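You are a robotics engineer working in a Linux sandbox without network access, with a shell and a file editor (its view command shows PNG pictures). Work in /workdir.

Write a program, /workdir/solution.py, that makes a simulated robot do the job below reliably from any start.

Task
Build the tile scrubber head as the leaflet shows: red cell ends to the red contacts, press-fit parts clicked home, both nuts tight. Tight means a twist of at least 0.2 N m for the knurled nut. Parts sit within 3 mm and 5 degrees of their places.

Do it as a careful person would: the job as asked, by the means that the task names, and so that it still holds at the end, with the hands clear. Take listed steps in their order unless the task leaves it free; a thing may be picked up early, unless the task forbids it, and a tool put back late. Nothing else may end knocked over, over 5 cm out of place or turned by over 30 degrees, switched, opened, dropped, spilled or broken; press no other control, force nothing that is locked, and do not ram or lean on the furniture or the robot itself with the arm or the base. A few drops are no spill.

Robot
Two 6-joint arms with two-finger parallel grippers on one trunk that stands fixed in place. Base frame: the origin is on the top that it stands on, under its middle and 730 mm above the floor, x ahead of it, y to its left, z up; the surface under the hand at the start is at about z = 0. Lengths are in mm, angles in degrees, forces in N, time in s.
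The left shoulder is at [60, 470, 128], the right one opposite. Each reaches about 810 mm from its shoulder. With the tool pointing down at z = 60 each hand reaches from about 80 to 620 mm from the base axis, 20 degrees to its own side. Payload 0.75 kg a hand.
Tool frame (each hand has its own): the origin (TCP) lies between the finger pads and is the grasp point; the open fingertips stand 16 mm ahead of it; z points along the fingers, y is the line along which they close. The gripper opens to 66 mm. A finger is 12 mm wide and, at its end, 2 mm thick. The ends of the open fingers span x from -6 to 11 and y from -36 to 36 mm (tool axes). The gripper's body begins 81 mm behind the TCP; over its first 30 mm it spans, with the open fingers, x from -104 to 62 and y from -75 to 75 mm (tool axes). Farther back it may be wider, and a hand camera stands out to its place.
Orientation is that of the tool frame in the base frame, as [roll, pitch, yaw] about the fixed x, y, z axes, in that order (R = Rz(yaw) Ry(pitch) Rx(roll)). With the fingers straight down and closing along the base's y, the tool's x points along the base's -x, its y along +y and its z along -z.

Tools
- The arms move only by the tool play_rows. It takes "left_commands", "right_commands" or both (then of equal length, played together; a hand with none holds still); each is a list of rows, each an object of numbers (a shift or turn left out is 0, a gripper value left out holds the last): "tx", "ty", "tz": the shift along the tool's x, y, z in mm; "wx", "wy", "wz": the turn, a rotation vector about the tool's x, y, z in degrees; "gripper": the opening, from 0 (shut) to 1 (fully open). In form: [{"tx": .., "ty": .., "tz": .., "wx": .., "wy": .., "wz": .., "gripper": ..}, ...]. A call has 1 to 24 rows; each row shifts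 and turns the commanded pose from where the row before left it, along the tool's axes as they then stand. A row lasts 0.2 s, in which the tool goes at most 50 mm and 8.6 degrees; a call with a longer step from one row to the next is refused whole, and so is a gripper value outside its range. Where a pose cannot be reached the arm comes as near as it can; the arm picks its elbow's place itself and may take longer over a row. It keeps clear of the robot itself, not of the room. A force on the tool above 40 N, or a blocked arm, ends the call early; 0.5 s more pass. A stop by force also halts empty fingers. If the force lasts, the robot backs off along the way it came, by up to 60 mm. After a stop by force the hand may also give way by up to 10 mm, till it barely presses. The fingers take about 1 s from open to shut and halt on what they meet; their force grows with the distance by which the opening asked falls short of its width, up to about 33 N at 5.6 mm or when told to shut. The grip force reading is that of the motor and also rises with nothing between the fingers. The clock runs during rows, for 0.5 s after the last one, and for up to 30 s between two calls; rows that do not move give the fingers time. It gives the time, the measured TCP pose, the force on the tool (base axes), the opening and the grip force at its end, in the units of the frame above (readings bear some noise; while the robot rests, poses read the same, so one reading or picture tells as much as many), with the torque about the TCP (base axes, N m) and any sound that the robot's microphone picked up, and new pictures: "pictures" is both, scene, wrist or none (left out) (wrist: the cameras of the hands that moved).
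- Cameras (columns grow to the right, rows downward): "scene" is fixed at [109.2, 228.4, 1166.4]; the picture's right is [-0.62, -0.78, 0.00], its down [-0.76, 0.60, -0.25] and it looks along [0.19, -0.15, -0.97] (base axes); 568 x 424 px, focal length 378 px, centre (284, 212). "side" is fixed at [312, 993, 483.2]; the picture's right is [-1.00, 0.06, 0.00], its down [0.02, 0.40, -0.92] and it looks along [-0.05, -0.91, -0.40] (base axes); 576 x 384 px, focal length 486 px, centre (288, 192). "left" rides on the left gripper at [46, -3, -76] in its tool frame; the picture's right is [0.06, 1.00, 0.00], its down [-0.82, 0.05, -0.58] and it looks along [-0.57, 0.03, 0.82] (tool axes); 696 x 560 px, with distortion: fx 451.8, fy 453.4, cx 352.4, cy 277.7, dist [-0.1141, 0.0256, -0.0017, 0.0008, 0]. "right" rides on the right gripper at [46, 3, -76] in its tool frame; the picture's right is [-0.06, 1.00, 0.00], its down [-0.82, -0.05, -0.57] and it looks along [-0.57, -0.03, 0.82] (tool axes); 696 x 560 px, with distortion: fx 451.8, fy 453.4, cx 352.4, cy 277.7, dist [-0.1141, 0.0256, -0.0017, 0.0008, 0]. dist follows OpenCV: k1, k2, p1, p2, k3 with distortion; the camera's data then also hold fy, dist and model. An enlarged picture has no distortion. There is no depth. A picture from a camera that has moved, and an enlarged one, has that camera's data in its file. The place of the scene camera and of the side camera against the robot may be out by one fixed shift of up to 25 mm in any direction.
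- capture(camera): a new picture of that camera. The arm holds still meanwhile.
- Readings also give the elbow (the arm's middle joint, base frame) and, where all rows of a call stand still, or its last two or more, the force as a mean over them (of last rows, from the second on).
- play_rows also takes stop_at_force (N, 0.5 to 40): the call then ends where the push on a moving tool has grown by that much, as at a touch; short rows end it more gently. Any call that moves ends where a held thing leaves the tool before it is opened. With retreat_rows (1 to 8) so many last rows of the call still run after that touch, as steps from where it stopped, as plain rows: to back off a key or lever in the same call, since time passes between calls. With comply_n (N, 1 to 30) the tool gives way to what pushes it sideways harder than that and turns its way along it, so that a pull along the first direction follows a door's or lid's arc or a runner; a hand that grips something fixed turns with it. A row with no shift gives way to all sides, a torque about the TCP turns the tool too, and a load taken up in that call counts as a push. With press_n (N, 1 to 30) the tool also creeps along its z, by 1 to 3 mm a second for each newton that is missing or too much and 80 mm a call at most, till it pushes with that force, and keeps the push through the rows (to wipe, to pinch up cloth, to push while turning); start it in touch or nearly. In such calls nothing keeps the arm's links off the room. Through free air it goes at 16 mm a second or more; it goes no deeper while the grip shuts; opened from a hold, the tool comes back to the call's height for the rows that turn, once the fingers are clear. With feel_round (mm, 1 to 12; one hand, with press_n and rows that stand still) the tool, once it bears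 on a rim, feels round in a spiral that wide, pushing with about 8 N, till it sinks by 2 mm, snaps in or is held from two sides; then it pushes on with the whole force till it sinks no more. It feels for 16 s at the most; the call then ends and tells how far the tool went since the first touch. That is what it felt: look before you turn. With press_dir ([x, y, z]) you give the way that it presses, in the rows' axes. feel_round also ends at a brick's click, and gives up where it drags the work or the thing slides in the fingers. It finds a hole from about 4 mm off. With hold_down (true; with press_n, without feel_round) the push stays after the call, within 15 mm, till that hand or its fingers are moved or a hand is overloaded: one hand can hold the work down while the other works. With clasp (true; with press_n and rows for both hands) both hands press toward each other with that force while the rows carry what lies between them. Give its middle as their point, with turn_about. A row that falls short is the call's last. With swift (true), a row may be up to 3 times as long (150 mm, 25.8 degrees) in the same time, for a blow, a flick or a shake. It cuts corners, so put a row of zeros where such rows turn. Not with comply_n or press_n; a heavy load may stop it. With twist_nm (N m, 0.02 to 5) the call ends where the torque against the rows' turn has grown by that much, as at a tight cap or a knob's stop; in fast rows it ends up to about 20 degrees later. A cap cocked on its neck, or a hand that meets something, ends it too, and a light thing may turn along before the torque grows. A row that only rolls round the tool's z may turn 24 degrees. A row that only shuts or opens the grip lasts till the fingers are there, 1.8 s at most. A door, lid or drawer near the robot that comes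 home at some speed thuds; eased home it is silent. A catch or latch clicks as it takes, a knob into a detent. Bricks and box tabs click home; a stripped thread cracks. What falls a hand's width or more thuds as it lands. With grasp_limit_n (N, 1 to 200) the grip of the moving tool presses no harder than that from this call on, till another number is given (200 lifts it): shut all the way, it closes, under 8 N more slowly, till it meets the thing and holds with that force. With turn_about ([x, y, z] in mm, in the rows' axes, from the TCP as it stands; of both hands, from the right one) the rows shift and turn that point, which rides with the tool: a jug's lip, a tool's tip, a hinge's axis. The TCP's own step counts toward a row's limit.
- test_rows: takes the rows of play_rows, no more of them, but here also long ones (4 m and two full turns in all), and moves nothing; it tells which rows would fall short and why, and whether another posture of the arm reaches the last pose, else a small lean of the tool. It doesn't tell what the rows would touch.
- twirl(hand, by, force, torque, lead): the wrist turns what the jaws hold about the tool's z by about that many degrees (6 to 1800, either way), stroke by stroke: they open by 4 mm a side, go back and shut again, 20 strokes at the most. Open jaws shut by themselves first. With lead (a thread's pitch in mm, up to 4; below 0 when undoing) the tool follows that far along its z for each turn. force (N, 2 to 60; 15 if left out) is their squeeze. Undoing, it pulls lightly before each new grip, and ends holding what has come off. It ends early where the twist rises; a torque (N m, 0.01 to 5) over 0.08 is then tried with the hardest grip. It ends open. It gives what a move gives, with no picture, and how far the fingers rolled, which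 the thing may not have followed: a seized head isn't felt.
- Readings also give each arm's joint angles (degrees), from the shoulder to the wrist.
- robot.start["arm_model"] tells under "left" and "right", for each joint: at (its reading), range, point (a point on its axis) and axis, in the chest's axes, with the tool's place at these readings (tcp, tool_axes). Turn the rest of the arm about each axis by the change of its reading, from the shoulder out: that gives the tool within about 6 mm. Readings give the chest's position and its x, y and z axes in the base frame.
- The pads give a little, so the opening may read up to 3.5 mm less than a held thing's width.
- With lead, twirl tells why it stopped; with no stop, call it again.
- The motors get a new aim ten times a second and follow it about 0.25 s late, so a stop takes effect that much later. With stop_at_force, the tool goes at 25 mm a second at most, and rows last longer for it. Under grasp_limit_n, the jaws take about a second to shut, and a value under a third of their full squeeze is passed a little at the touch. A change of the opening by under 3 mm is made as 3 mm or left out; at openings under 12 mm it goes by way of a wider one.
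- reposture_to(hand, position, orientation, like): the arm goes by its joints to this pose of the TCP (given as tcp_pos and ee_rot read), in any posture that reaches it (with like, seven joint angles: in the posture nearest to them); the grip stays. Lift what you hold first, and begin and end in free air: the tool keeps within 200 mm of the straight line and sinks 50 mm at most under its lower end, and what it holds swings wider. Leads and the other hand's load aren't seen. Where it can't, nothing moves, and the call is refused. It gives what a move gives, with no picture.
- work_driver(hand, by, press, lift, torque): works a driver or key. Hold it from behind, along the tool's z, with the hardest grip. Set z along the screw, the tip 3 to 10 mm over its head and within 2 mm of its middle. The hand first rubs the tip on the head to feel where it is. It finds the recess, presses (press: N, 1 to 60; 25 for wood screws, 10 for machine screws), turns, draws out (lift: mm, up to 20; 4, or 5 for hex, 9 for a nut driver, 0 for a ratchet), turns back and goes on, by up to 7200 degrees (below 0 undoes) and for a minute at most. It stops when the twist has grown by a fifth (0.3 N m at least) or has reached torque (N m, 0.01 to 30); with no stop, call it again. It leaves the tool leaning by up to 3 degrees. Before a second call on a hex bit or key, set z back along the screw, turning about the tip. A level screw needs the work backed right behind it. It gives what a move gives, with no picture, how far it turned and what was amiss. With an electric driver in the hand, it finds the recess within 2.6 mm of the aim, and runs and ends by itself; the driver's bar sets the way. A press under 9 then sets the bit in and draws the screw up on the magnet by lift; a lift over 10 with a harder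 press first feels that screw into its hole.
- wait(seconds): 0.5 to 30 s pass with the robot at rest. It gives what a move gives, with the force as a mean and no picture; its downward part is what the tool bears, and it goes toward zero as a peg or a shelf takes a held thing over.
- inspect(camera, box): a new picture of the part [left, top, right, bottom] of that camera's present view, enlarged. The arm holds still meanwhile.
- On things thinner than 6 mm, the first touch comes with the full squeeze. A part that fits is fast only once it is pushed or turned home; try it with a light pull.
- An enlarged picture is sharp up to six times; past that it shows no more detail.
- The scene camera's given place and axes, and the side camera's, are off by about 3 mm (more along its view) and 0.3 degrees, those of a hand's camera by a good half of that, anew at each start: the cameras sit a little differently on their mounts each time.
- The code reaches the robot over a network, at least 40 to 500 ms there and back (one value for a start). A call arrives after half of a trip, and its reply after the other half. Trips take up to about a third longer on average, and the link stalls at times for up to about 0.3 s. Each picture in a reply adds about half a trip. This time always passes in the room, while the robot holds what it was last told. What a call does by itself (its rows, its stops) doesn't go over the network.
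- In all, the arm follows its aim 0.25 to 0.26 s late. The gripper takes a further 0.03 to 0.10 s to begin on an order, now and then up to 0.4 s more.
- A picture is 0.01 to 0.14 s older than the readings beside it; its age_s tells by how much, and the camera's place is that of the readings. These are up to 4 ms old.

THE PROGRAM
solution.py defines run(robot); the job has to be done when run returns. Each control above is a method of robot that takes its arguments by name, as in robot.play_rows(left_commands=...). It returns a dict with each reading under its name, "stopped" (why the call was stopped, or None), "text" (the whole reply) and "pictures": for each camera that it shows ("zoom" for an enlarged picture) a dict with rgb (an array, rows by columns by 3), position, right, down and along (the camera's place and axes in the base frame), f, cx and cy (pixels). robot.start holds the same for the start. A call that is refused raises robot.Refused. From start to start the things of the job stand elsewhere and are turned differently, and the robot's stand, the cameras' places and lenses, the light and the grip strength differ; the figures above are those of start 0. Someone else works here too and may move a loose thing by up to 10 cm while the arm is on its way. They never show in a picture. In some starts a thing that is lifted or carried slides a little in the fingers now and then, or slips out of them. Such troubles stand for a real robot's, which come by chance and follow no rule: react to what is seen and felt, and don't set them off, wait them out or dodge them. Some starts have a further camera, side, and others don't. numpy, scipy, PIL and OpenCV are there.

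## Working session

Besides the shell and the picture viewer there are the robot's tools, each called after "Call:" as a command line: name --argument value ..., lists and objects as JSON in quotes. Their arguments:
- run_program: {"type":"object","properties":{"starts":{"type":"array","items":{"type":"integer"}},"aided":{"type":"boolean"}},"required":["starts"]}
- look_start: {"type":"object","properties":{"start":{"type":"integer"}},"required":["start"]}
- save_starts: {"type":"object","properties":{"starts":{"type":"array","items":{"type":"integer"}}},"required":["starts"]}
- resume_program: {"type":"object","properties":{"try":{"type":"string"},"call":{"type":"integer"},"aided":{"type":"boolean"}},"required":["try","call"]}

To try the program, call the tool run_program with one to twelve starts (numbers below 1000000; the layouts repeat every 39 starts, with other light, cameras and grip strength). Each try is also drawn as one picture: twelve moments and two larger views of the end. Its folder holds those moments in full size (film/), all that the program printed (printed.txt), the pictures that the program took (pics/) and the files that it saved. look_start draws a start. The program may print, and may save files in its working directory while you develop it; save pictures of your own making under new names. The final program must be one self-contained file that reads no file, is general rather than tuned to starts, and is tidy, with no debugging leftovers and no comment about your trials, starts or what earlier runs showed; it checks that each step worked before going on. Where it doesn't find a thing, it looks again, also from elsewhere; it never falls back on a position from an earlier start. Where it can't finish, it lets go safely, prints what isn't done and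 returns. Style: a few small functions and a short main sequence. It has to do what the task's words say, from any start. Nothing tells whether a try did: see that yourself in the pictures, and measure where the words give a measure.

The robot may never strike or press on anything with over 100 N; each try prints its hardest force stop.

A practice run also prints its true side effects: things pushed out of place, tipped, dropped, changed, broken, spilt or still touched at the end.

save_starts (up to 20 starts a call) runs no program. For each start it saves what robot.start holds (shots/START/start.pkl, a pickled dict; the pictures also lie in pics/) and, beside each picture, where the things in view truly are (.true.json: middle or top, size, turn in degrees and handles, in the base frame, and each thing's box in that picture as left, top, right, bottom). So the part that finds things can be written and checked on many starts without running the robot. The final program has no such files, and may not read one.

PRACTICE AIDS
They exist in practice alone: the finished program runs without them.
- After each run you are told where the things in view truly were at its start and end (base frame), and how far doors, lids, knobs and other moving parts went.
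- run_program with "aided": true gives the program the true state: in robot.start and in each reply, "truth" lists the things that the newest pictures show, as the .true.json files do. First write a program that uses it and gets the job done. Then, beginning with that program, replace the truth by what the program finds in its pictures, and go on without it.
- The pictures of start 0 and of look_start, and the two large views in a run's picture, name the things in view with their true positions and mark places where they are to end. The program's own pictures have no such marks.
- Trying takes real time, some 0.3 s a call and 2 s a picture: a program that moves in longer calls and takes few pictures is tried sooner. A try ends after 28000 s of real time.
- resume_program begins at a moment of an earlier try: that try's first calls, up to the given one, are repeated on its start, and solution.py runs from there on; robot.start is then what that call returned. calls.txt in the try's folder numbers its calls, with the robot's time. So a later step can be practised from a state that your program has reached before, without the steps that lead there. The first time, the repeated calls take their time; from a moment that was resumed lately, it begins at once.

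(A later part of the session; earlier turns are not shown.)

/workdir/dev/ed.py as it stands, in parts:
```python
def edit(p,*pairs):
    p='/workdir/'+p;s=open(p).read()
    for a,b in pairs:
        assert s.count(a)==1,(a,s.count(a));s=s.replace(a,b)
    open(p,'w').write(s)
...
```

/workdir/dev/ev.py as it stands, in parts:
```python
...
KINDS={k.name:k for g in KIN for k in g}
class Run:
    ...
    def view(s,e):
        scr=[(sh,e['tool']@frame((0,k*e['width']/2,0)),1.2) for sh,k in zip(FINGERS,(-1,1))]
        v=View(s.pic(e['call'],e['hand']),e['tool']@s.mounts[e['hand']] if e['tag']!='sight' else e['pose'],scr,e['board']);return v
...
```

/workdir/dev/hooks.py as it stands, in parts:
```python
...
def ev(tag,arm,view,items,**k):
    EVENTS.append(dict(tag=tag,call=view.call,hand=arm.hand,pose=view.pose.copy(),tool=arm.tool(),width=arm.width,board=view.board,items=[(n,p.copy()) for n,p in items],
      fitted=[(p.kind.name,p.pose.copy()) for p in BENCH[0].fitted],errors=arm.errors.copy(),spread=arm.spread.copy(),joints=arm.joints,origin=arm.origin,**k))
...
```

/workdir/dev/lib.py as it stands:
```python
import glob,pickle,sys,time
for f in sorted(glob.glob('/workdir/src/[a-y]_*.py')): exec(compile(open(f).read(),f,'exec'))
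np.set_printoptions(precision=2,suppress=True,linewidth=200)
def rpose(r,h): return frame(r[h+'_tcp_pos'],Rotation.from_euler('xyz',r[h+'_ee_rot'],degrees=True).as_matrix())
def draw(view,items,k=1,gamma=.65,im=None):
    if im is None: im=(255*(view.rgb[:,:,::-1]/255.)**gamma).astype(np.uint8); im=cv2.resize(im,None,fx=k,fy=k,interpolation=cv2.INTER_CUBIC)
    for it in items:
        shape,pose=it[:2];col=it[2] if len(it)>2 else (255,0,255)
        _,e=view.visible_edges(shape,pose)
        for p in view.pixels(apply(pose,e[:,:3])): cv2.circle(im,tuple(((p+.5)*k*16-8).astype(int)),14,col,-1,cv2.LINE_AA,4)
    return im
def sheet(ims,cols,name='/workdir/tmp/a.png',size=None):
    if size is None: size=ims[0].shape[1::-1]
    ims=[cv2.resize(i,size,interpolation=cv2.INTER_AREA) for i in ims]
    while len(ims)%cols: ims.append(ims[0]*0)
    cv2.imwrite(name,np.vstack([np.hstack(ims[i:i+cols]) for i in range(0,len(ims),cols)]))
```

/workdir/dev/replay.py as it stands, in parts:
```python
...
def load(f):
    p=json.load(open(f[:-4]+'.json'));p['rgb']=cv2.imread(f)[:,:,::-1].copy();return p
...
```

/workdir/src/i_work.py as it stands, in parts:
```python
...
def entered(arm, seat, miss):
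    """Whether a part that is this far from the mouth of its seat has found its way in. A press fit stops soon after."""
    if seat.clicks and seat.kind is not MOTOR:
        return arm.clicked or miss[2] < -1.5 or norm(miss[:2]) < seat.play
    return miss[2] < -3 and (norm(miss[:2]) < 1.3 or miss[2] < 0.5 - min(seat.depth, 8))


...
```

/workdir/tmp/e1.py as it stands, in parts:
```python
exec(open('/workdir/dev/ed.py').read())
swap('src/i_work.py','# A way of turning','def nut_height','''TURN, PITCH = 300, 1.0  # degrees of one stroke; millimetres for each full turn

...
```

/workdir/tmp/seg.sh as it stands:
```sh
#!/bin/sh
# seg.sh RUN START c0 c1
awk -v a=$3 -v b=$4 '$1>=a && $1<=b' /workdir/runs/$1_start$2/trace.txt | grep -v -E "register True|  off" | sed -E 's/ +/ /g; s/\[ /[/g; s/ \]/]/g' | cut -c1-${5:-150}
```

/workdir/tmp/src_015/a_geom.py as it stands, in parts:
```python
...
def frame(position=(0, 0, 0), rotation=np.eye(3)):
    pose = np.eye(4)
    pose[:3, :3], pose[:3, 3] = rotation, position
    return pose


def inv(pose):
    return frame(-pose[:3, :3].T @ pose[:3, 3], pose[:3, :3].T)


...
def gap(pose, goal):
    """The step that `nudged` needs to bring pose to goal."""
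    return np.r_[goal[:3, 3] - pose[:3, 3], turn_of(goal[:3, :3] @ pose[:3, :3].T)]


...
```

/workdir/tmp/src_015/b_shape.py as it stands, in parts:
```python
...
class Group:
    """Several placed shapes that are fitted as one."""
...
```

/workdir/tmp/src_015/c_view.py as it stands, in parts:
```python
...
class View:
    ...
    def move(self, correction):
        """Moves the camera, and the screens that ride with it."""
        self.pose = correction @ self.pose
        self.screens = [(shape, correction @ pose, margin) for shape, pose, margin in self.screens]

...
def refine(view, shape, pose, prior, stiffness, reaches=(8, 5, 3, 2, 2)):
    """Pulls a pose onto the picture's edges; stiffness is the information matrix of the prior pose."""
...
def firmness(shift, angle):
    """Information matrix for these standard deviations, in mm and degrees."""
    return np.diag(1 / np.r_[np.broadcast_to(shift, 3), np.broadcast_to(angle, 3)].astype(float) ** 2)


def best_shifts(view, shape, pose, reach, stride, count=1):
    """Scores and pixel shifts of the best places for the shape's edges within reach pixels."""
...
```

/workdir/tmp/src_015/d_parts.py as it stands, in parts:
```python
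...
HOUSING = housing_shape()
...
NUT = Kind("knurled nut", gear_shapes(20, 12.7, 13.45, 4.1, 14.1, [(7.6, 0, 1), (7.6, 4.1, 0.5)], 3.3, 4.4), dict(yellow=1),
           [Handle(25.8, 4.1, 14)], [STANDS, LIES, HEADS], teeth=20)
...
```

```bash
cd /workdir && tmp/seg.sh 015 14 150 200 170 | head -70; cat dev/ev.py | cut -c1-260
```

```text
 150 423.8 roll 300 [24 0] aim [-57.3 -2.4 69.6] J6 148.1 tip [-55.9 -1.3 64.8] w24.3 M [-0.13, -0.07, 0.07] F [7.2, 12.0, 0.5] 10.2
 151 427.0 roll -212 [24] aim [-58.7 0.4 69.3] J6 -62.8 tip [-58.9 1.3 68.] w35.4 M [-0.15, 0.23, -0.07] F [7.0, 12.1, 2.3] 0.0
 151 427.0 SEEN s0.71 e66 [0.5 1.2 -3.6 1.1 -1.5 0.]
 152 428.9 stroke from [-1.3 -1.2 -0.8] to [0.5 0.4 0.5] [1. -0.5 -0.3]
 153 436.8 roll 126 [6. 3.3] aim [-58. 2. 69.2] J6 60.7 tip [-51.8 -0.6 71.7] w24.2 M [0.16, -0.01, 0.07] F [1.8, 1.2, 1.3] 32.4
 154 440.2 roll -212 [24] aim [-56. 0.4 70.7] J6 -150.3 tip [-57.2 1.2 64.8] w35.0 M [0.11, -0.13, -0.01] F [-0.2, 0.5, -4.2] 0.0
 154 440.2 SEEN s0.73 e66 [-0.7 -0.9 -6.8 -0.6 -0.5 0.]
 155 442.2 stroke from [-0.9 2. -5.2] to [-1.9 0.7 -2.1] [-1. 0.4 -0.2]
 156 444.2 stroke from [-1.9 0.7 -2.1] to [0.1 0.5 -0.9] [-0.5 0.5 0.2]
 157 450.7 roll 300 [24 0] aim [-56.6 -2.6 71.1] J6 147.5 tip [-62.5 13.3 71.4] w13.4 M [0.4, 0.23, 0.37] F [6.0, 18.5, -10.5] 6.9
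 157 450.7 SETBACK in tighten the fingers slipped off the nut
 158 451.8 STOPPED stopped in row 1 (right hand): the held thing left the tool; the commanded pose is now the
 158 451.8 SETBACK in let_go stopped in row 1 (right hand): the held thing left the tool; the commanded pose is now the
 159 455.4 let go 8 w8.0
 176 469.8 survey origin [389.9 7.8 17.] missing [] inside [] scene moved [-1.3 0.1 -0. -0. 0. 0.9]
 176 469.8 PART 11 knurled nut cpu 97
 178 500.5 UNSEEN s0.14 e-14 [0.1 -1.9 -6. 0.8 -0.9 -0.]
 179 503.0 stroke from [3.8 0.9 14.8] to [3.7 1.3 7.6] [-1.1 -1. 0.3]
 180 504.4 stroke from [3.7 1.3 7.6] to [3.6 1.3 7.8] [-0.9 -0.7 0.4]
 181 505.9 stroke from [3.6 1.3 7.8] to [3.5 1.3 8.] [-0.3 -0.4 0.4]
 182 513.5 roll 126 [6. 3.3] aim [-54.2 -0.2 69.5] J6 -64.7 tip [-62.2 -4.8 77.6] w0.0 M [0.24, 0.08, 0.12] F [6.6, -16.7, 11.5] 24.9
 182 513.5 SETBACK in tighten the fingers slipped off the nut
 182 513.5 GAVE UP
 183 517.0 let go 8 w8.0
 196 522.3 survey origin [389.9 7.8 17.] missing [] inside [] scene moved [-0.1 0. -0. -0. -0. 0.1]
 196 522.3 PART 12 knurled nut cpu 118
 197 548.0 sight knurled nut True T m1.91 s0.67 tilt 90 [-172.5 -231.5 -3.8] moved [3. -2. -0.2] turned 0 arm [-0.1 0.5 1. 0.1 -0. 0.]
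 197 548.0 grip right w26 tooltilt 39 q [87. 6. 139. -55. 51. -67.]
 198 551.0 sight knurled nut True m1.84 s0.66 tilt 90 [-173. -232.1 -3.7] moved [-0.6 -0.5 0.1] turned 0 arm [-0.1 0.1 0.3 0. 0. 0.]
 199 552.3 fingers 36 -> 35.5 tip [-175.6 -230. 13.8]
exec(open('/workdir/dev/lib.py').read())
import json
KINDS={k.name:k for g in KIN for k in g}
class Run:
    def __init__(s,name):
        s.dir='/workdir/runs/%s_start%s'%tuple(name.split(':'));L=pickle.load(open(s.dir+'/log.pkl','rb'));s.__dict__.update(L)
    def pic(s,call,cam):
        p=dict(s.calls[call-1][2]['pictures'][cam]);k=sum(cam in c[2]['pictures'] for c in s.calls[:call-1])
        f=sorted((int(f.split('/')[-1].split('_')[0]),f) for f in glob.glob('%s/pics/*_%s.png'%(s.dir,cam)) if '/000_' not in f)[k][1];p['rgb']=cv2.imread(f)[:,:,::-1].copy();return p
    def view(s,e):
        scr=[(sh,e['tool']@frame((0,k*e['width']/2,0)),1.2) for sh,k in zip(FINGERS,(-1,1))]
        v=View(s.pic(e['call'],e['hand']),e['tool']@s.mounts[e['hand']] if e['tag']!='sight' else e['pose'],scr,e['board']);return v
    def assembly(s,e): return Group([(HOUSING,np.eye(4))]+[(KINDS[n].rough,p) for n,p in e['fitted']])
    def true_origin(s):
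        c=[t for t in s.truth if t['name']=='battery cell'][0]['centre'];return np.array([round((c[0]+123-45)/50)*50+45,round((c[1]-60-5)/50)*50+5,17.])
    def true(s,e,name,near):
        T=[t for t in s.calls[e['call']-1][2].get('truth',[]) if t['name']==name]
        if not T: return None
        t=dict(min(T,key=lambda t:norm(np.array(t['centre'])-s.true_origin()-near)));t['at']=np.array(t['centre'])-s.true_origin();return t
def crop(v,im,point,half,k):
    x,y=(v.pixels(point)*k).astype(int);h=int(half*k);im=np.pad(im,((2000,2000),(2000,2000),(0,0)));x,y=np.clip([x,y],-1000,2400)+2000
    return im[y-h:y+h,x-h:x+h].copy()
def show(specs,cols=4,size=400,tags=('sight','hold','seated'),full=False):
    ims=[]
    for spec in specs:
        name,calls=spec.rsplit(':',1);R=Run(name)
        for c in map(int,calls.split(',')):
            E=[e for e in R.events if e['call']==c and e['tag'] in tags] or [e for e in R.events if e['call']==c]
            e=E[-1];v=R.view(e);items=[(KINDS[n].shape,p) for n,p in e['items']]
            im=draw(v,items+([(R.assembly(e),np.eye(4),(0,255,0))] if e['tag']!='sight' and full else []),k=2)
            if items and not full:
                K=KINDS[e['items'][0][0]];m=apply(items[0][1],K.middle);im=crop(v,im,m,min(280,1.7*K.radius*v.scale_at(m)),2)
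            im=cv2.resize(im,(size,size if not full else size*560//696),interpolation=cv2.INTER_AREA);cv2.putText(im,'%s:%d %s'%(name,c,e['tag']),(4,14),0,.5,(255,255,255));ims.append(im)
    sheet(ims,cols)
if __name__=='__main__':
    a=[x for x in sys.argv[1:] if x!='full'];show(a,*((3,620) if 'full' in sys.argv else (5,360)),full='full' in sys.argv)
```

```bash
cd /workdir && python3 dev/ev.py 015:14:154,178 015:10:223 015:16:230 full 2>&1 | tail -3; tmp/seg.sh 015 10 208 224 170 | head -40
```

```text
    e=E[-1];v=R.view(e);items=[(KINDS[n].shape,p) for n,p in e['items']]
      ~^^^^
IndexError: list index out of range
 209 636.6 hold s0.81 e41 slid [0.1 0.1 -0. -0.2 0.3 -0.1] at [55.5 -0.5 85.3] ax [-0.8 -0.8] F [-11.1 -10.1 -2.2] w24.3
 210 639.4 stroke from [-0.7 -0.7 4.3] to [1. 0. 2.1] [0.6 -0.5 -0.2]
 210 639.4 hold s0.80 e41 slid [-0. 0.1 -0. -0.2 -0.1 -0.1] at [57.5 0.1 83.2] ax [-1. -0.9] F [-3.5 -4.3 2.1] w24.3
 210 639.4 lined up h 7.2
 211 642.7 dip 14.1 push 2 went [-0.3 -1. -13.4] F [-13.7 -12.7 0.2]
 211 642.7 hold s0.73 e38 slid [0. 0. -0.1 -0.3 -0.1 -0.1] at [56.9 -1.2 70.1] ax [-0.4 0.4] F [-13.7 -12.7 0.2] w24.3
 212 646.9 wiggle
 212 646.9 hold s0.72 e37 slid [0. 0.1 0. -0.3 0.1 -0.1] at [57. -1.1 70.2] ax [-0.7 0.2] F [9.2 8.5 -1.2] w24.1
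 213 649.6 let go None w24.1
 214 652.3 hold s0.79 e41 slid [0.1 -0.1 0.1 0.3 0.5 0.1] at [56.9 -0.1 84.] ax [-0.3 -0.8] F [13.2 12.8 -0.1] w24.1
 214 652.3 lined up h 8.1
 215 655.8 dip 15.0 push 2 went [0.3 -0.8 -14.] F [-16.4 -15.1 -0.3]
 215 655.8 hold s0.72 e37 slid [-0.1 -0. 0.1 0.2 -0. 0.1] at [56.7 -1.2 70.] ax [1. 0.3] F [-16.4 -15.1 -0.3] w24.4
 216 660.2 wiggle
 216 660.2 hold s0.70 e37 slid [-0.1 -0. -0.2 0. -0. 0.] at [56.9 -1.1 69.9] ax [-0. 0.1] F [16.9 16.3 4.2] w24.1
 217 663.0 let go None w24.1
 218 666.3 hold s0.78 e39 slid [-0. -0. 0.1 -0. 0.4 -0.] at [57.8 0.7 86.8] ax [-1.2 -1.1] F [18. 16.1 1.3] w24.1
 219 668.8 stroke from [1.5 0.5 5.8] to [0.3 -2.6 0.5] [-0.3 -0.1 0.1]
 219 668.8 hold s0.79 e41 slid [0.1 0. 0.1 0. 0.5 0.] at [56.5 -2. 81.7] ax [-0.5 -0.7] F [-10.3 -10.5 -2.] w24.1
 220 671.5 stroke from [0.3 -2.1 0.7] to [1.1 -0.4 -0.3] [0.3 -0.7 -0.1]
 220 671.5 hold s0.81 e41 slid [0.1 -0. -0.1 -0. 0.1 -0.] at [57.1 -0.3 80.9] ax [-1.1 -0.8] F [-10. -9.8 -2.3] w24.1
 220 671.5 lined up h 5.0
 221 674.4 dip 11.9 push 2 went [-0.3 -0.7 -11.2] F [0.5 0.1 7.]
 221 674.4 hold s0.75 e39 slid [0. 0. -0.1 -0. 0. -0.] at [56.9 -1.1 69.9] ax [-0.3 -0.1] F [0.5 0.1 7.] w24.1
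 222 678.5 wiggle
 222 678.5 hold s0.75 e39 slid [-0. 0. -0. -0.1 -0.2 -0.] at [56.9 -1. 69.9] ax [-0.3 0.] F [22.9 21.2 2.] w24.1
 223 681.2 let go None w24.1
 223 681.2 SETBACK in enter the part does not go into its seat
 224 684.0 let go None w24.1
 224 684.0 PART 12 knurled nut cpu 128
 224 684.0 place SEAT tooltilt 22 q [43. 37. 62. 14. 67. 127.]
```

View /workdir/tmp/a.png

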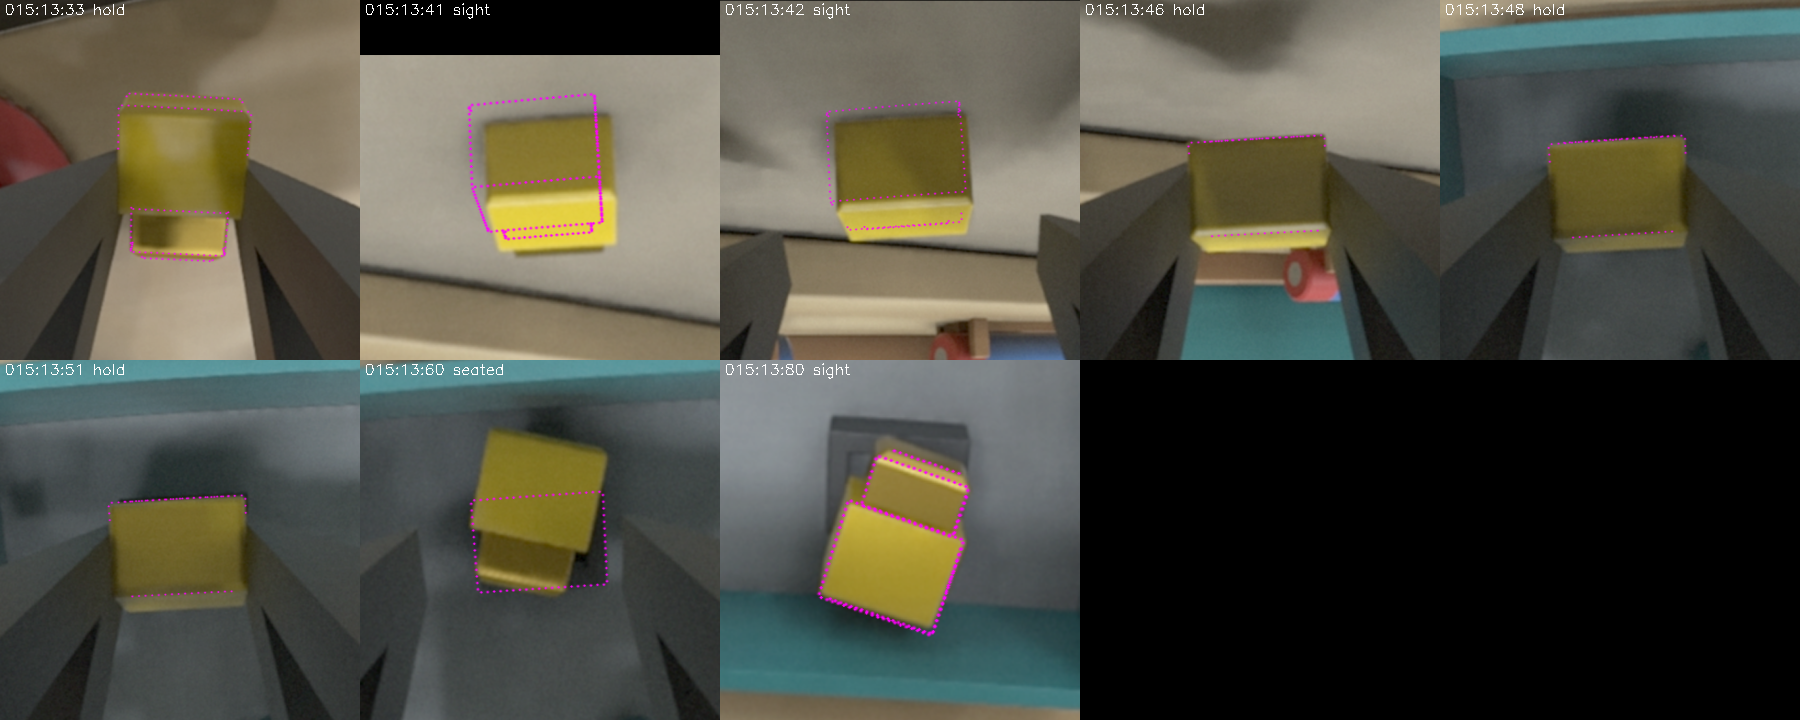

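```bash
cd /workdir && python3 - <<'E'
exec(open('/workdir/dev/ed.py').read())
edit('src/i_work.py',("miss[2] < 0.5 - min(seat.depth, 8))","miss[2] < max(2 - seat.depth, -7.5))"))
E
python3 dev/ev.py 015:14:151,154,178 full 2>&1 | tail -3; tmp/seg.sh 015 16 214 231 150 | grep -E "hold|lined" | head -12
```

```text
 216 655.0 hold s0.71 e52 slid [-0.6 -0.2 0.9 0. -0.9 -0.] at [-155.5 -134.1 20.8] ax [0.3 -0.2] F [-0.9 -0.2 -10.] w24.8
 217 658.9 hold s0.71 e50 slid [0.2 -0. -0.2 -0.4 0.6 0.1] at [57.8 -1. 82.6] ax [0.4 -0.2] F [-21.2 -25.9 -7.1] w24.8
 218 661.5 hold s0.70 e51 slid [0.1 0. -0.2 -0.1 0.2 0.] at [55.7 0.5 80.7] ax [0.4 0.5] F [-2. -4.1 2.2] w24.8
 218 661.5 lined up h 4.7
 219 664.3 hold s0.71 e50 slid [-0.1 0. 0.1 -0.2 -0.4 0.] at [57.9 -0.5 75.6] ax [0.2 0.4] F [14.1 17.8 18.9] w24.8
 220 668.6 hold s0.72 e51 slid [-0.1 0. 0.1 -0.1 -0.3 0.] at [58.2 0.4 75.4] ax [-0.6 -0.8] F [20. 24.6 12.] w24.8
 222 673.2 hold s0.70 e50 slid [0.1 -0. -0.2 0. 0.7 -0.] at [55.5 0.9 92.7] ax [-0.2 -0.5] F [-10.8 -13.9 -8.5] w24.8
 223 675.6 hold s0.72 e53 slid [-0. 0. 0. -0. -0.1 0.] at [57.1 -0.2 82.2] ax [0. 0.3] F [3.7 6.8 6.6] w24.8
 223 675.6 lined up h 6.3
 224 678.6 hold s0.72 e50 slid [-0.1 0. 0.1 -0. -0.7 0.] at [57.2 -0.1 75.5] ax [-0.3 -0.] F [14.4 18.6 20.4] w24.8
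 225 682.8 hold s0.72 e53 slid [0. 0. -0. -0. 0.2 0.] at [57.5 0.5 75.4] ax [-0.6 -0.5] F [20.7 26.3 11.5] w24.8
 227 687.4 hold s0.72 e53 slid [0.1 -0. -0.1 -0. 0.2 0.] at [55.8 0.6 82.9] ax [-0.4 -0.5] F [23.1 29.8 5.6] w24.8
```

View /workdir/tmp/a.png

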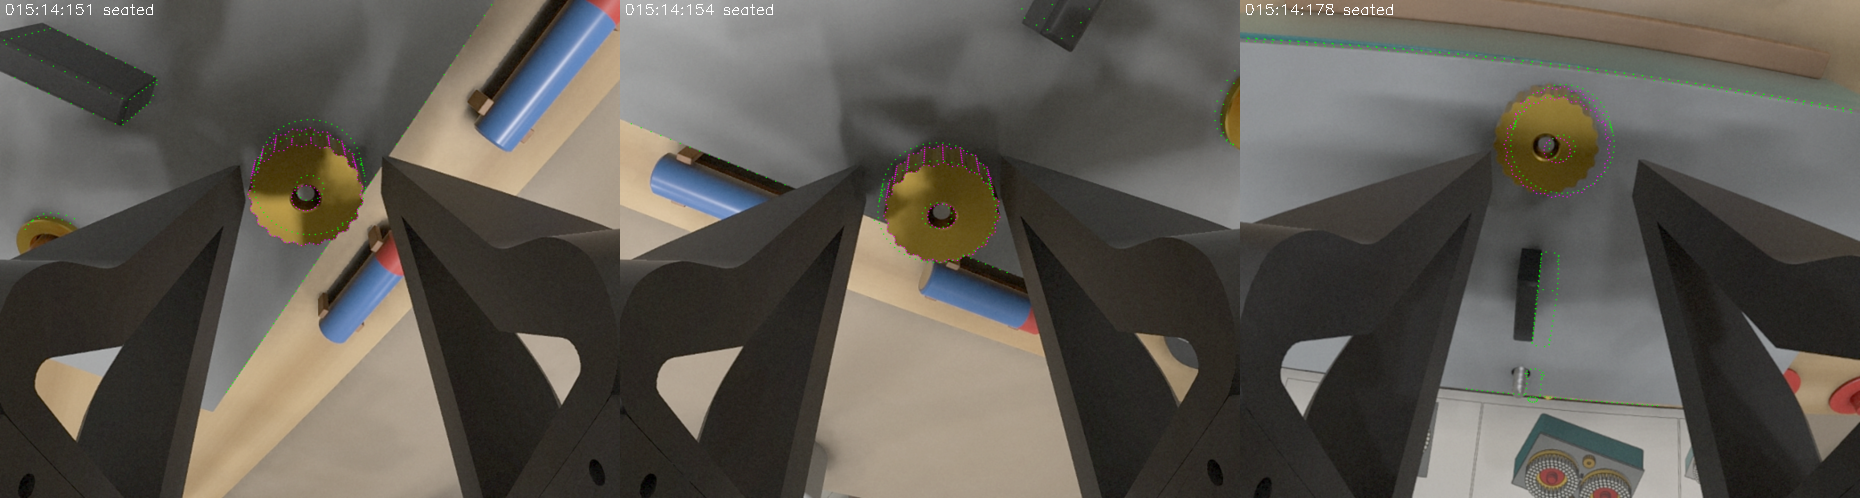

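```bash
cd /workdir && cat src/c_view.py
```

```text
# ---------------------------------------------------------------- pictures and model fits

TONES = np.array([[0.33, 0.33, 0.33], [1.3, -1.3, 0.0], [0.55, 0.55, -1.1]], np.float32)
PALETTE = {  # lightness, redness and yellowness, against the board's
    "board": [(0, 0, 0), (-0.6, 0.02, 0.05), (-0.3, 0.2, 0.05)],
    "table": [(0.1, -0.1, -0.21), (-0.25, -0.09, -0.18), (-0.7, -0.07, -0.14)],
    "grey": [(0.1, -0.24, -0.42), (-0.1, -0.24, -0.42)],
    "dark": [(-0.35, -0.22, -0.39), (-0.7, -0.22, -0.39), (-1.2, -0.17, -0.3)],
    "white": [(0.15, -0.18, -0.3), (0.45, -0.19, -0.31), (0.5, -0.23, -0.4)],
    "yellow": [(0, 0.05, 0.55), (-0.1, 0.03, 1.0), (-0.7, 0.08, 0.55), (0.4, -0.05, 0.45)],
    "orange": [(-0.2, 0.54, 0.74), (-0.5, 0.62, 1.1), (0.1, 0.38, 0.4)],
    "red": [(-0.42, 1.09, 0.24), (0, 0.6, -0.05)],
    "green": [(-0.45, -1.1, -0.24), (-0.1, -0.8, -0.25)],
    "blue": [(-0.1, -0.65, -1.05), (0.3, -0.4, -0.75)],
    "teal": [(-0.2, -1.03, -0.76), (-0.8, -0.85, -0.6)],
}
TONE_STEP, TONE_CELLS = np.array([0.08, 0.025, 0.025], np.float32), (41, 121, 121)


@functools.cache
def colour_table():
    """The index of the nearest palette colour for each cell of tones."""
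    names = np.array([index for index, tones in enumerate(PALETTE.values()) for _ in tones], np.uint8)
    cells, weights = np.moveaxis(np.indices(TONE_CELLS, np.int8), 0, -1), np.array([0.3, 1, 1])
    tree = cKDTree(np.vstack(list(PALETTE.values())) * weights)
    return np.array([names[tree.query((layer - np.floor_divide(TONE_CELLS, 2)) * TONE_STEP * weights)[1]] for layer in cells])


class View:
    """One picture with its camera's pose, the board's tone in that camera, and what stands in the way."""

    def __init__(self, picture, pose=None, screens=(), board=None):
        self.rgb, self.screens, self.board = picture["rgb"], list(screens), board
        self.pose = camera_pose(picture) if pose is None else pose
        self.focal = np.array([picture["f"], picture.get("fy", picture["f"])])
        self.centre = np.array([picture["cx"], picture["cy"]]) - 0.5
        self.distortion = np.array(picture.get("dist", np.zeros(5)), float)
        self.size = np.array(self.rgb.shape[1::-1])
        self.tones = np.log(cv2.GaussianBlur(self.rgb.astype(np.float32), (0, 0), 0.9) + 14) @ TONES.T
        self.slopes = [cv2.Sobel(self.tones, cv2.CV_32F, x, 1 - x, scale=1 / 8) for x in (1, 0)]
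        self.grain = float(np.median(norm(self.slopes[0][::4, ::4])))

    def move(self, correction):
        """Moves the camera, and the screens that ride with it."""
        self.pose = correction @ self.pose
        self.screens = [(shape, correction @ pose, margin) for shape, pose, margin in self.screens]

    def blurred(self, stride, low, high):
        """The slopes between two corners, spread so far that a search with this stride misses no edge."""
        window = slice(low[1], high[1]), slice(low[0], high[0])
        return [cv2.GaussianBlur(slope[window], (0, 0), stride / 2) * math.sqrt(1 + stride / 2) for slope in self.slopes]

    def coarse(self):
        return cv2.resize(self.tones, self.size // 6, interpolation=cv2.INTER_AREA)

    def tones_at(self, points):
        x, y = np.moveaxis(np.clip(self.pixels(points).round(), 0, self.size - 1).astype(int), -1, 0)
        return self.tones[y, x]

    def commonest_tone(self, points):
        """The commonest warm tone at these points."""
        tones = self.tones_at(points[self.shows(points)])
        kin = (norm((tones[:, None] - tones)[..., 1:]) < 0.05) & (tones[:, 2] > 0.15)
        return np.median(tones[kin[kin.sum(axis=1).argmax()]], axis=0)

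    def colours(self):
        """Each pixel's index in the palette."""
        return colour_table()[tuple(np.uint8(np.clip((self.tones[..., k] - self.board[k]) / TONE_STEP[k] + count / 2, 0, count - 1))
                                    for k, count in enumerate(TONE_CELLS))]

    def sharp(self):
        """1 where a pixel lies on a clear edge."""
        return np.float32(np.hypot(*(norm(slope) for slope in self.slopes)) > 0.02 + 3 * self.grain)

    def likeness(self, colours):
        """Each pixel's value in a table of colours, -1 for other colours and 0 where the view is blocked."""
        return np.array([colours.get(name, -1) for name in PALETTE], np.float32)[self.colours] * ~self.covered(self.screens)

    def covered(self, pieces):
        """The pixels that these placed shapes take up."""
        mask = np.zeros(self.rgb.shape[:2], np.uint8)
        for shape, pose, *_ in pieces:
            for solid in shape.solids:
                fill(mask, self.pixels(apply(pose, solid)), 1)
        return mask > 0

    def colour_at(self, points, name):
        """How many more of these points are seen in this colour than in others."""
        x, y = self.pixels(points[self.shows(points)]).round().astype(int).T
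        return np.where(self.colours[y, x] == list(PALETTE).index(name), 1, -1).sum()

    def pixels(self, points):
        local = apply(inv(self.pose), points)
        flat = local[..., :2] / np.maximum(local[..., 2:], 5.0)
        x, y = flat[..., 0], flat[..., 1]
        k1, k2, p1, p2, _ = self.distortion
        square = np.minimum(x * x + y * y, 2.0)
        skew = np.stack([2 * p1 * x * y + p2 * (square + 2 * x * x), p1 * (square + 2 * y * y) + 2 * p2 * x * y], -1)
        return (flat * (1 + k1 * square + k2 * square ** 2)[..., None] + skew) * self.focal + self.centre

    def on_plane(self, pixels, z):
        """Where the rays through these pixels meet the level plane at height z."""
        flat = cv2.undistortPoints(((np.reshape(pixels, (-1, 1, 2)) - self.centre) / self.focal), np.eye(3), self.distortion)
        rays = np.c_[flat[:, 0], np.ones(len(flat))] @ self.pose[:3, :3].T
        return self.pose[:3, 3] + rays * ((z - self.pose[2, 3]) / np.minimum(rays[:, 2], -0.05))[:, None]

    def scale_at(self, point):
        """Pixels for one millimetre at this point."""
        return self.focal[0] / max((point - self.pose[:3, 3]) @ self.pose[:3, 2], 20.0)

    def shows(self, points, border=4):
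        pixels = self.pixels(points)
        inside = ((pixels > border) & (pixels < self.size - 1 - border)).all(axis=1)
        for shape, pose, margin in self.screens:
            back = inv(pose)
            inside[inside] = ~shape.hides(apply(back, self.pose[:3, 3]), apply(back, points[inside]), margin)
        return inside

    def visible_edges(self, shape, pose):
        """Indices, and point, tangent and weight, of the shape's edge samples that the camera sees."""
        eye = apply(inv(pose), self.pose[:3, 3])
        edges = shape.candidates(eye)
        endwise = np.abs((unit(eye - edges[:, :3]) * edges[:, 3:6]).sum(1)) > 0.94
        index = np.flatnonzero((edges[:, 6] > 0) & ~endwise)
        index = index[self.shows(apply(pose, edges[index, :3]))]
        index = index[~shape.hides(eye, edges[index, :3])]
        return index, edges[index]

    def trace(self, edges, pose):
        """World points, pixels and picture normals of edge samples."""
        points = apply(pose, edges[:, :3])
        pixels = self.pixels(points)
        along = unit(self.pixels(points + 0.2 * edges[:, 3:6] @ pose[:3, :3].T) - pixels)
        return points, pixels, along[:, ::-1] * [1, -1]

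    def strength(self, pixels, normals, slopes=None):
        """From 0 to 1, how clear an edge with these normals lies at these pixels (samples x offsets)."""
        grid = pixels.astype(np.float32)
        gx, gy = (cv2.remap(s, grid, None, cv2.INTER_LINEAR) for s in slopes or self.slopes)
        nx, ny = normals[:, 0, None, None].astype(np.float32), normals[:, 1, None, None].astype(np.float32)
        across, along = norm(gx * nx + gy * ny), norm(gx * ny - gy * nx)
        clear = np.maximum(across - 0.9 * along - 0.5 * self.grain, 0)
        return clear / (clear + 0.02 + self.grain)

    def match(self, pixels, normals, reach):
        """Offset along each normal to the best edge within reach, and that edge's strength."""
        offsets = np.arange(-math.ceil(reach) - 1, math.ceil(reach) + 1.1, 0.5 if reach < 6 else 1.0)
        profile = self.strength(pixels[:, None] + offsets[:, None] * normals[:, None], normals)
        before, middle, after = profile[:, :-2], profile[:, 1:-1], profile[:, 2:]
        peaks = middle * ((middle >= before) & (middle > after))
        best = np.argmax(peaks * np.exp(-0.5 * (offsets[1:-1] / (0.6 * reach)) ** 2), axis=1)
        before, middle, after, peak = (a[np.arange(len(best)), best] for a in (before, middle, after, peaks))
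        vertex = np.clip(0.5 * (before - after) / np.minimum(before - 2 * middle + after, -1e-6), -0.5, 0.5)
        return offsets[1:-1][best] + vertex * (offsets[1] - offsets[0]), peak

    def pull(self, points, normals, pivot):
        """How far each edge sample moves along its normal for each unit of a `nudged` step about pivot."""
        pixels = self.pixels(points)
        shift = np.stack([((self.pixels(points + 0.1 * axis) - pixels) * normals).sum(1) * 10 for axis in np.eye(3)], 1)
        return np.c_[shift, np.radians(np.cross(points - pivot, shift))]


def fill(canvas, pixels, value):
    cv2.fillConvexPoly(canvas, cv2.convexHull((pixels * 8).astype(np.int32)), value, shift=3)


def camera_pose(picture):
    axes = np.column_stack([picture["right"], picture["down"], picture["along"]])
    return frame(picture["position"], Rotation.from_matrix(axes).as_matrix())


class Fit:
    """A shape's pose in a picture, the share and the length (mm) of its edges that agree, and their information matrix."""

    def __init__(self, pose, score=0.0, evidence=-1e3, information=np.zeros((6, 6))):
        self.pose, self.score, self.evidence, self.information = pose, score, evidence, information


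def refine(view, shape, pose, prior, stiffness, reaches=(8, 5, 3, 2, 2)):
    """Pulls a pose onto the picture's edges; stiffness is the information matrix of the prior pose."""
    for reach in reaches:
        _, edges = view.visible_edges(shape, pose)
        if len(edges) < 12:
            return Fit(pose)
        points, pixels, normals = view.trace(edges, pose)
        offsets, strength = view.match(pixels, normals, reach)
        pull, step, off = view.pull(points, normals, pose[:3, 3]), np.zeros(6), gap(prior, pose)
        for width in (0.6 * reach, 0.4 * reach, 0.3 * reach):
            weight = edges[:, 6] * strength / (1 + ((offsets - pull @ step) / width) ** 2) ** 2
            information = (pull.T * weight) @ pull / max(1.0, 0.15 * reach ** 2)
            drive = (pull.T * weight) @ offsets / max(1.0, 0.15 * reach ** 2)
            step = np.linalg.solve(information + stiffness, drive - stiffness @ off)
        pose = nudged(pose, step)
    agreement = strength * np.exp(-0.5 * ((offsets - pull @ step) / 1.2) ** 2)
    cell = max(2.0, shape.spacing * view.scale_at(pose[:3, 3]))
    _, index, crowd = np.unique((pixels // cell) @ [1, 4096], return_inverse=True, return_counts=True)
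    evidence = ((agreement - 0.25) / crowd[index]).sum() * cell / view.scale_at(pose[:3, 3])
    return Fit(pose, float(np.average(agreement, weights=edges[:, 6])), evidence, information)


def firmness(shift, angle):
    """Information matrix for these standard deviations, in mm and degrees."""
    return np.diag(1 / np.r_[np.broadcast_to(shift, 3), np.broadcast_to(angle, 3)].astype(float) ** 2)


def best_shifts(view, shape, pose, reach, stride, count=1):
    """Scores and pixel shifts of the best places for the shape's edges within reach pixels."""
    _, edges = view.visible_edges(shape, pose)
    if len(edges) < 12:
        return []
    edges = edges[::max(1, len(edges) // 150)]
    _, pixels, normals = view.trace(edges, pose)
    steps = np.arange(-(reach // stride), reach // stride + 1) * stride
    shifts = np.stack(np.meshgrid(steps, steps), -1).reshape(-1, 2)
    low, high = (pixels.min(axis=0) - reach - 5).clip(0).astype(int), (pixels.max(axis=0) + reach + 6).astype(int)
    scores = edges[:, 6] @ view.strength((pixels - low)[:, None] + shifts, normals, view.blurred(stride, low, high)) / edges[:, 6].sum()
    table = scores.reshape(len(steps), -1).astype(np.float32)
    peaks = np.flatnonzero(table == cv2.dilate(table, np.ones((3, 3))))
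    return [(scores[i], shifts[i]) for i in peaks[np.argsort(-scores[peaks])][:count]]
```

```bash
cd /workdir && grep -E "^ *17[6-9] " runs/015_start14/trace.txt | cut -c1-150; cat runs/015_start*/trace.txt runs/014_start*/trace.txt | grep "register True" | sed -E 's/.* s([0-9.]+) .*/\1/' | awk '{h[int($1*20)]++} END{for(k=8;k<20;k++) printf "%.2f:%d ",k/20,h[k]; print ""}'; cat dev/lib.py | cut -c1-200 | head -30
```

```text
 176  469.8 survey origin [389.9   7.8  17. ] missing [] inside [] scene moved [-1.3  0.1 -0.  -0.   0.   0.9]
 176  469.8 PART 11 knurled nut cpu 97
 178  500.5   register True s0.53 e165 [ 1.4 -1.  -1.  -0.1 -0.4 -0.7]
 178  500.5   UNSEEN s0.14 e-14 [ 0.1 -1.9 -6.   0.8 -0.9 -0. ]
 179  503.0   stroke from [ 3.8  0.9 14.8] to [3.7 1.3 7.6] [-1.1 -1.   0.3]
0.40:38 0.45:76 0.50:139 0.55:356 0.60:421 0.65:319 0.70:273 0.75:87 0.80:14 0.85:1 0.90:0 0.95:0 
import glob,pickle,sys,time
for f in sorted(glob.glob('/workdir/src/[a-y]_*.py')): exec(compile(open(f).read(),f,'exec'))
np.set_printoptions(precision=2,suppress=True,linewidth=200)
def rpose(r,h): return frame(r[h+'_tcp_pos'],Rotation.from_euler('xyz',r[h+'_ee_rot'],degrees=True).as_matrix())
def draw(view,items,k=1,gamma=.65,im=None):
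    if im is None: im=(255*(view.rgb[:,:,::-1]/255.)**gamma).astype(np.uint8); im=cv2.resize(im,None,fx=k,fy=k,interpolation=cv2.INTER_CUBIC)
    for it in items:
        shape,pose=it[:2];col=it[2] if len(it)>2 else (255,0,255)
        _,e=view.visible_edges(shape,pose)
        for p in view.pixels(apply(pose,e[:,:3])): cv2.circle(im,tuple(((p+.5)*k*16-8).astype(int)),14,col,-1,cv2.LINE_AA,4)
    return im
def sheet(ims,cols,name='/workdir/tmp/a.png',size=None):
    if size is None: size=ims[0].shape[1::-1]
    ims=[cv2.resize(i,size,interpolation=cv2.INTER_AREA) for i in ims]
    while len(ims)%cols: ims.append(ims[0]*0)
    cv2.imwrite(name,np.vstack([np.hstack(ims[i:i+cols]) for i in range(0,len(ims),cols)]))
```

```bash
cd /workdir && cat > tmp/t4.py <<'E'
__name__='x'
exec(open('/workdir/dev/ev.py').read())
R=Run('015:14');e=[e for e in R.events if e['call']==178 and e['tag']=='register'][0]
v=R.view(e);v.move(e['prior']@inv(e['tool']))
A=Group([(HOUSING,np.eye(4))]+[(KINDS[n].core,p) for n,p in e['fitted'] if 'nut' not in n]);I=np.eye(4)
nut=[p for n,p in e['fitted'] if 'nut' in n][0]
v.screens+=[(NUT.rough,nut,2.0)]
st=firmness((2,2,2),(.4,.4,.5))
for dy in range(-12,13,3):
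    f=refine(v,A,frame((0,dy,0)),I,st,(16,12,8,8,5,3,2));print(dy,'%.2f %.0f'%(f.score,f.evidence),gap(I,f.pose))
print(best_shifts(v,A,I,24,4,3),best_shifts(v,A,I,72,4,3))
E
python3 tmp/t4.py; python3 - <<'E'
import pickle
L=pickle.load(open('/workdir/runs/015_start14/log.pkl','rb'))
for c in (140,154,178,200):
    print(c,[(t['name'],t['centre'],t.get('yaw')) for t in L['calls'][c-1][2].get('truth',[]) if t['name'] in('sole plate','knurled nut','battery cell')])
E
```

```text
-12 0.54 179 [ -1.95 -10.26   2.     0.28   0.15   0.94]
-9 0.54 178 [ -1.97 -10.26   2.01   0.28   0.16   0.94]
-6 0.62 217 [-2.16 -3.85  2.14  0.25  0.21  0.94]
-3 0.62 217 [-2.15 -3.85  2.14  0.25  0.21  0.94]
0 0.59 203 [-2.13  1.96  2.06  0.18  0.13  0.92]
3 0.59 203 [-2.1   1.95  2.03  0.18  0.11  0.91]
6 0.59 203 [-2.09  1.95  2.02  0.18  0.11  0.91]
9 0.59 204 [-2.14  1.96  2.07  0.18  0.14  0.92]
12 0.59 204 [-2.12  1.95  2.05  0.18  0.12  0.91]
[(np.float64(0.5689373010770757), array([-16,  -8])), (np.float64(0.5509113033430527), array([ 4, -4])), (np.float64(0.46460179461517975), array([24, -4]))] [(np.float64(0.5689373010770757), array([-16,  -8])), (np.float64(0.5509113033430527), array([ 4, -4])), (np.float64(0.5123387653591401), array([-12, -40]))]
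140 [('sole plate', [394.0, 4.0, 87.0], 91.0), ('battery cell', [272.0, 65.0, 30.0], -90.0), ('knurled nut', [338.0, 4.0, 92.0], -73.0)]
154 [('sole plate', [395.0, 4.0, 87.0], 91.0), ('battery cell', [272.0, 65.0, 30.0], -90.0), ('knurled nut', [338.0, 5.0, 87.0], -139.0)]
178 [('sole plate', [393.0, 1.0, 87.0], 91.0), ('battery cell', [271.0, 62.0, 30.0], -90.0), ('knurled nut', [337.0, 1.0, 87.0], 93.0)]
200 [('sole plate', [393.0, 1.0, 87.0], 91.0), ('battery cell', [271.0, 62.0, 30.0], -90.0), ('knurled nut', [337.0, 1.0, 87.0], 93.0)]
```

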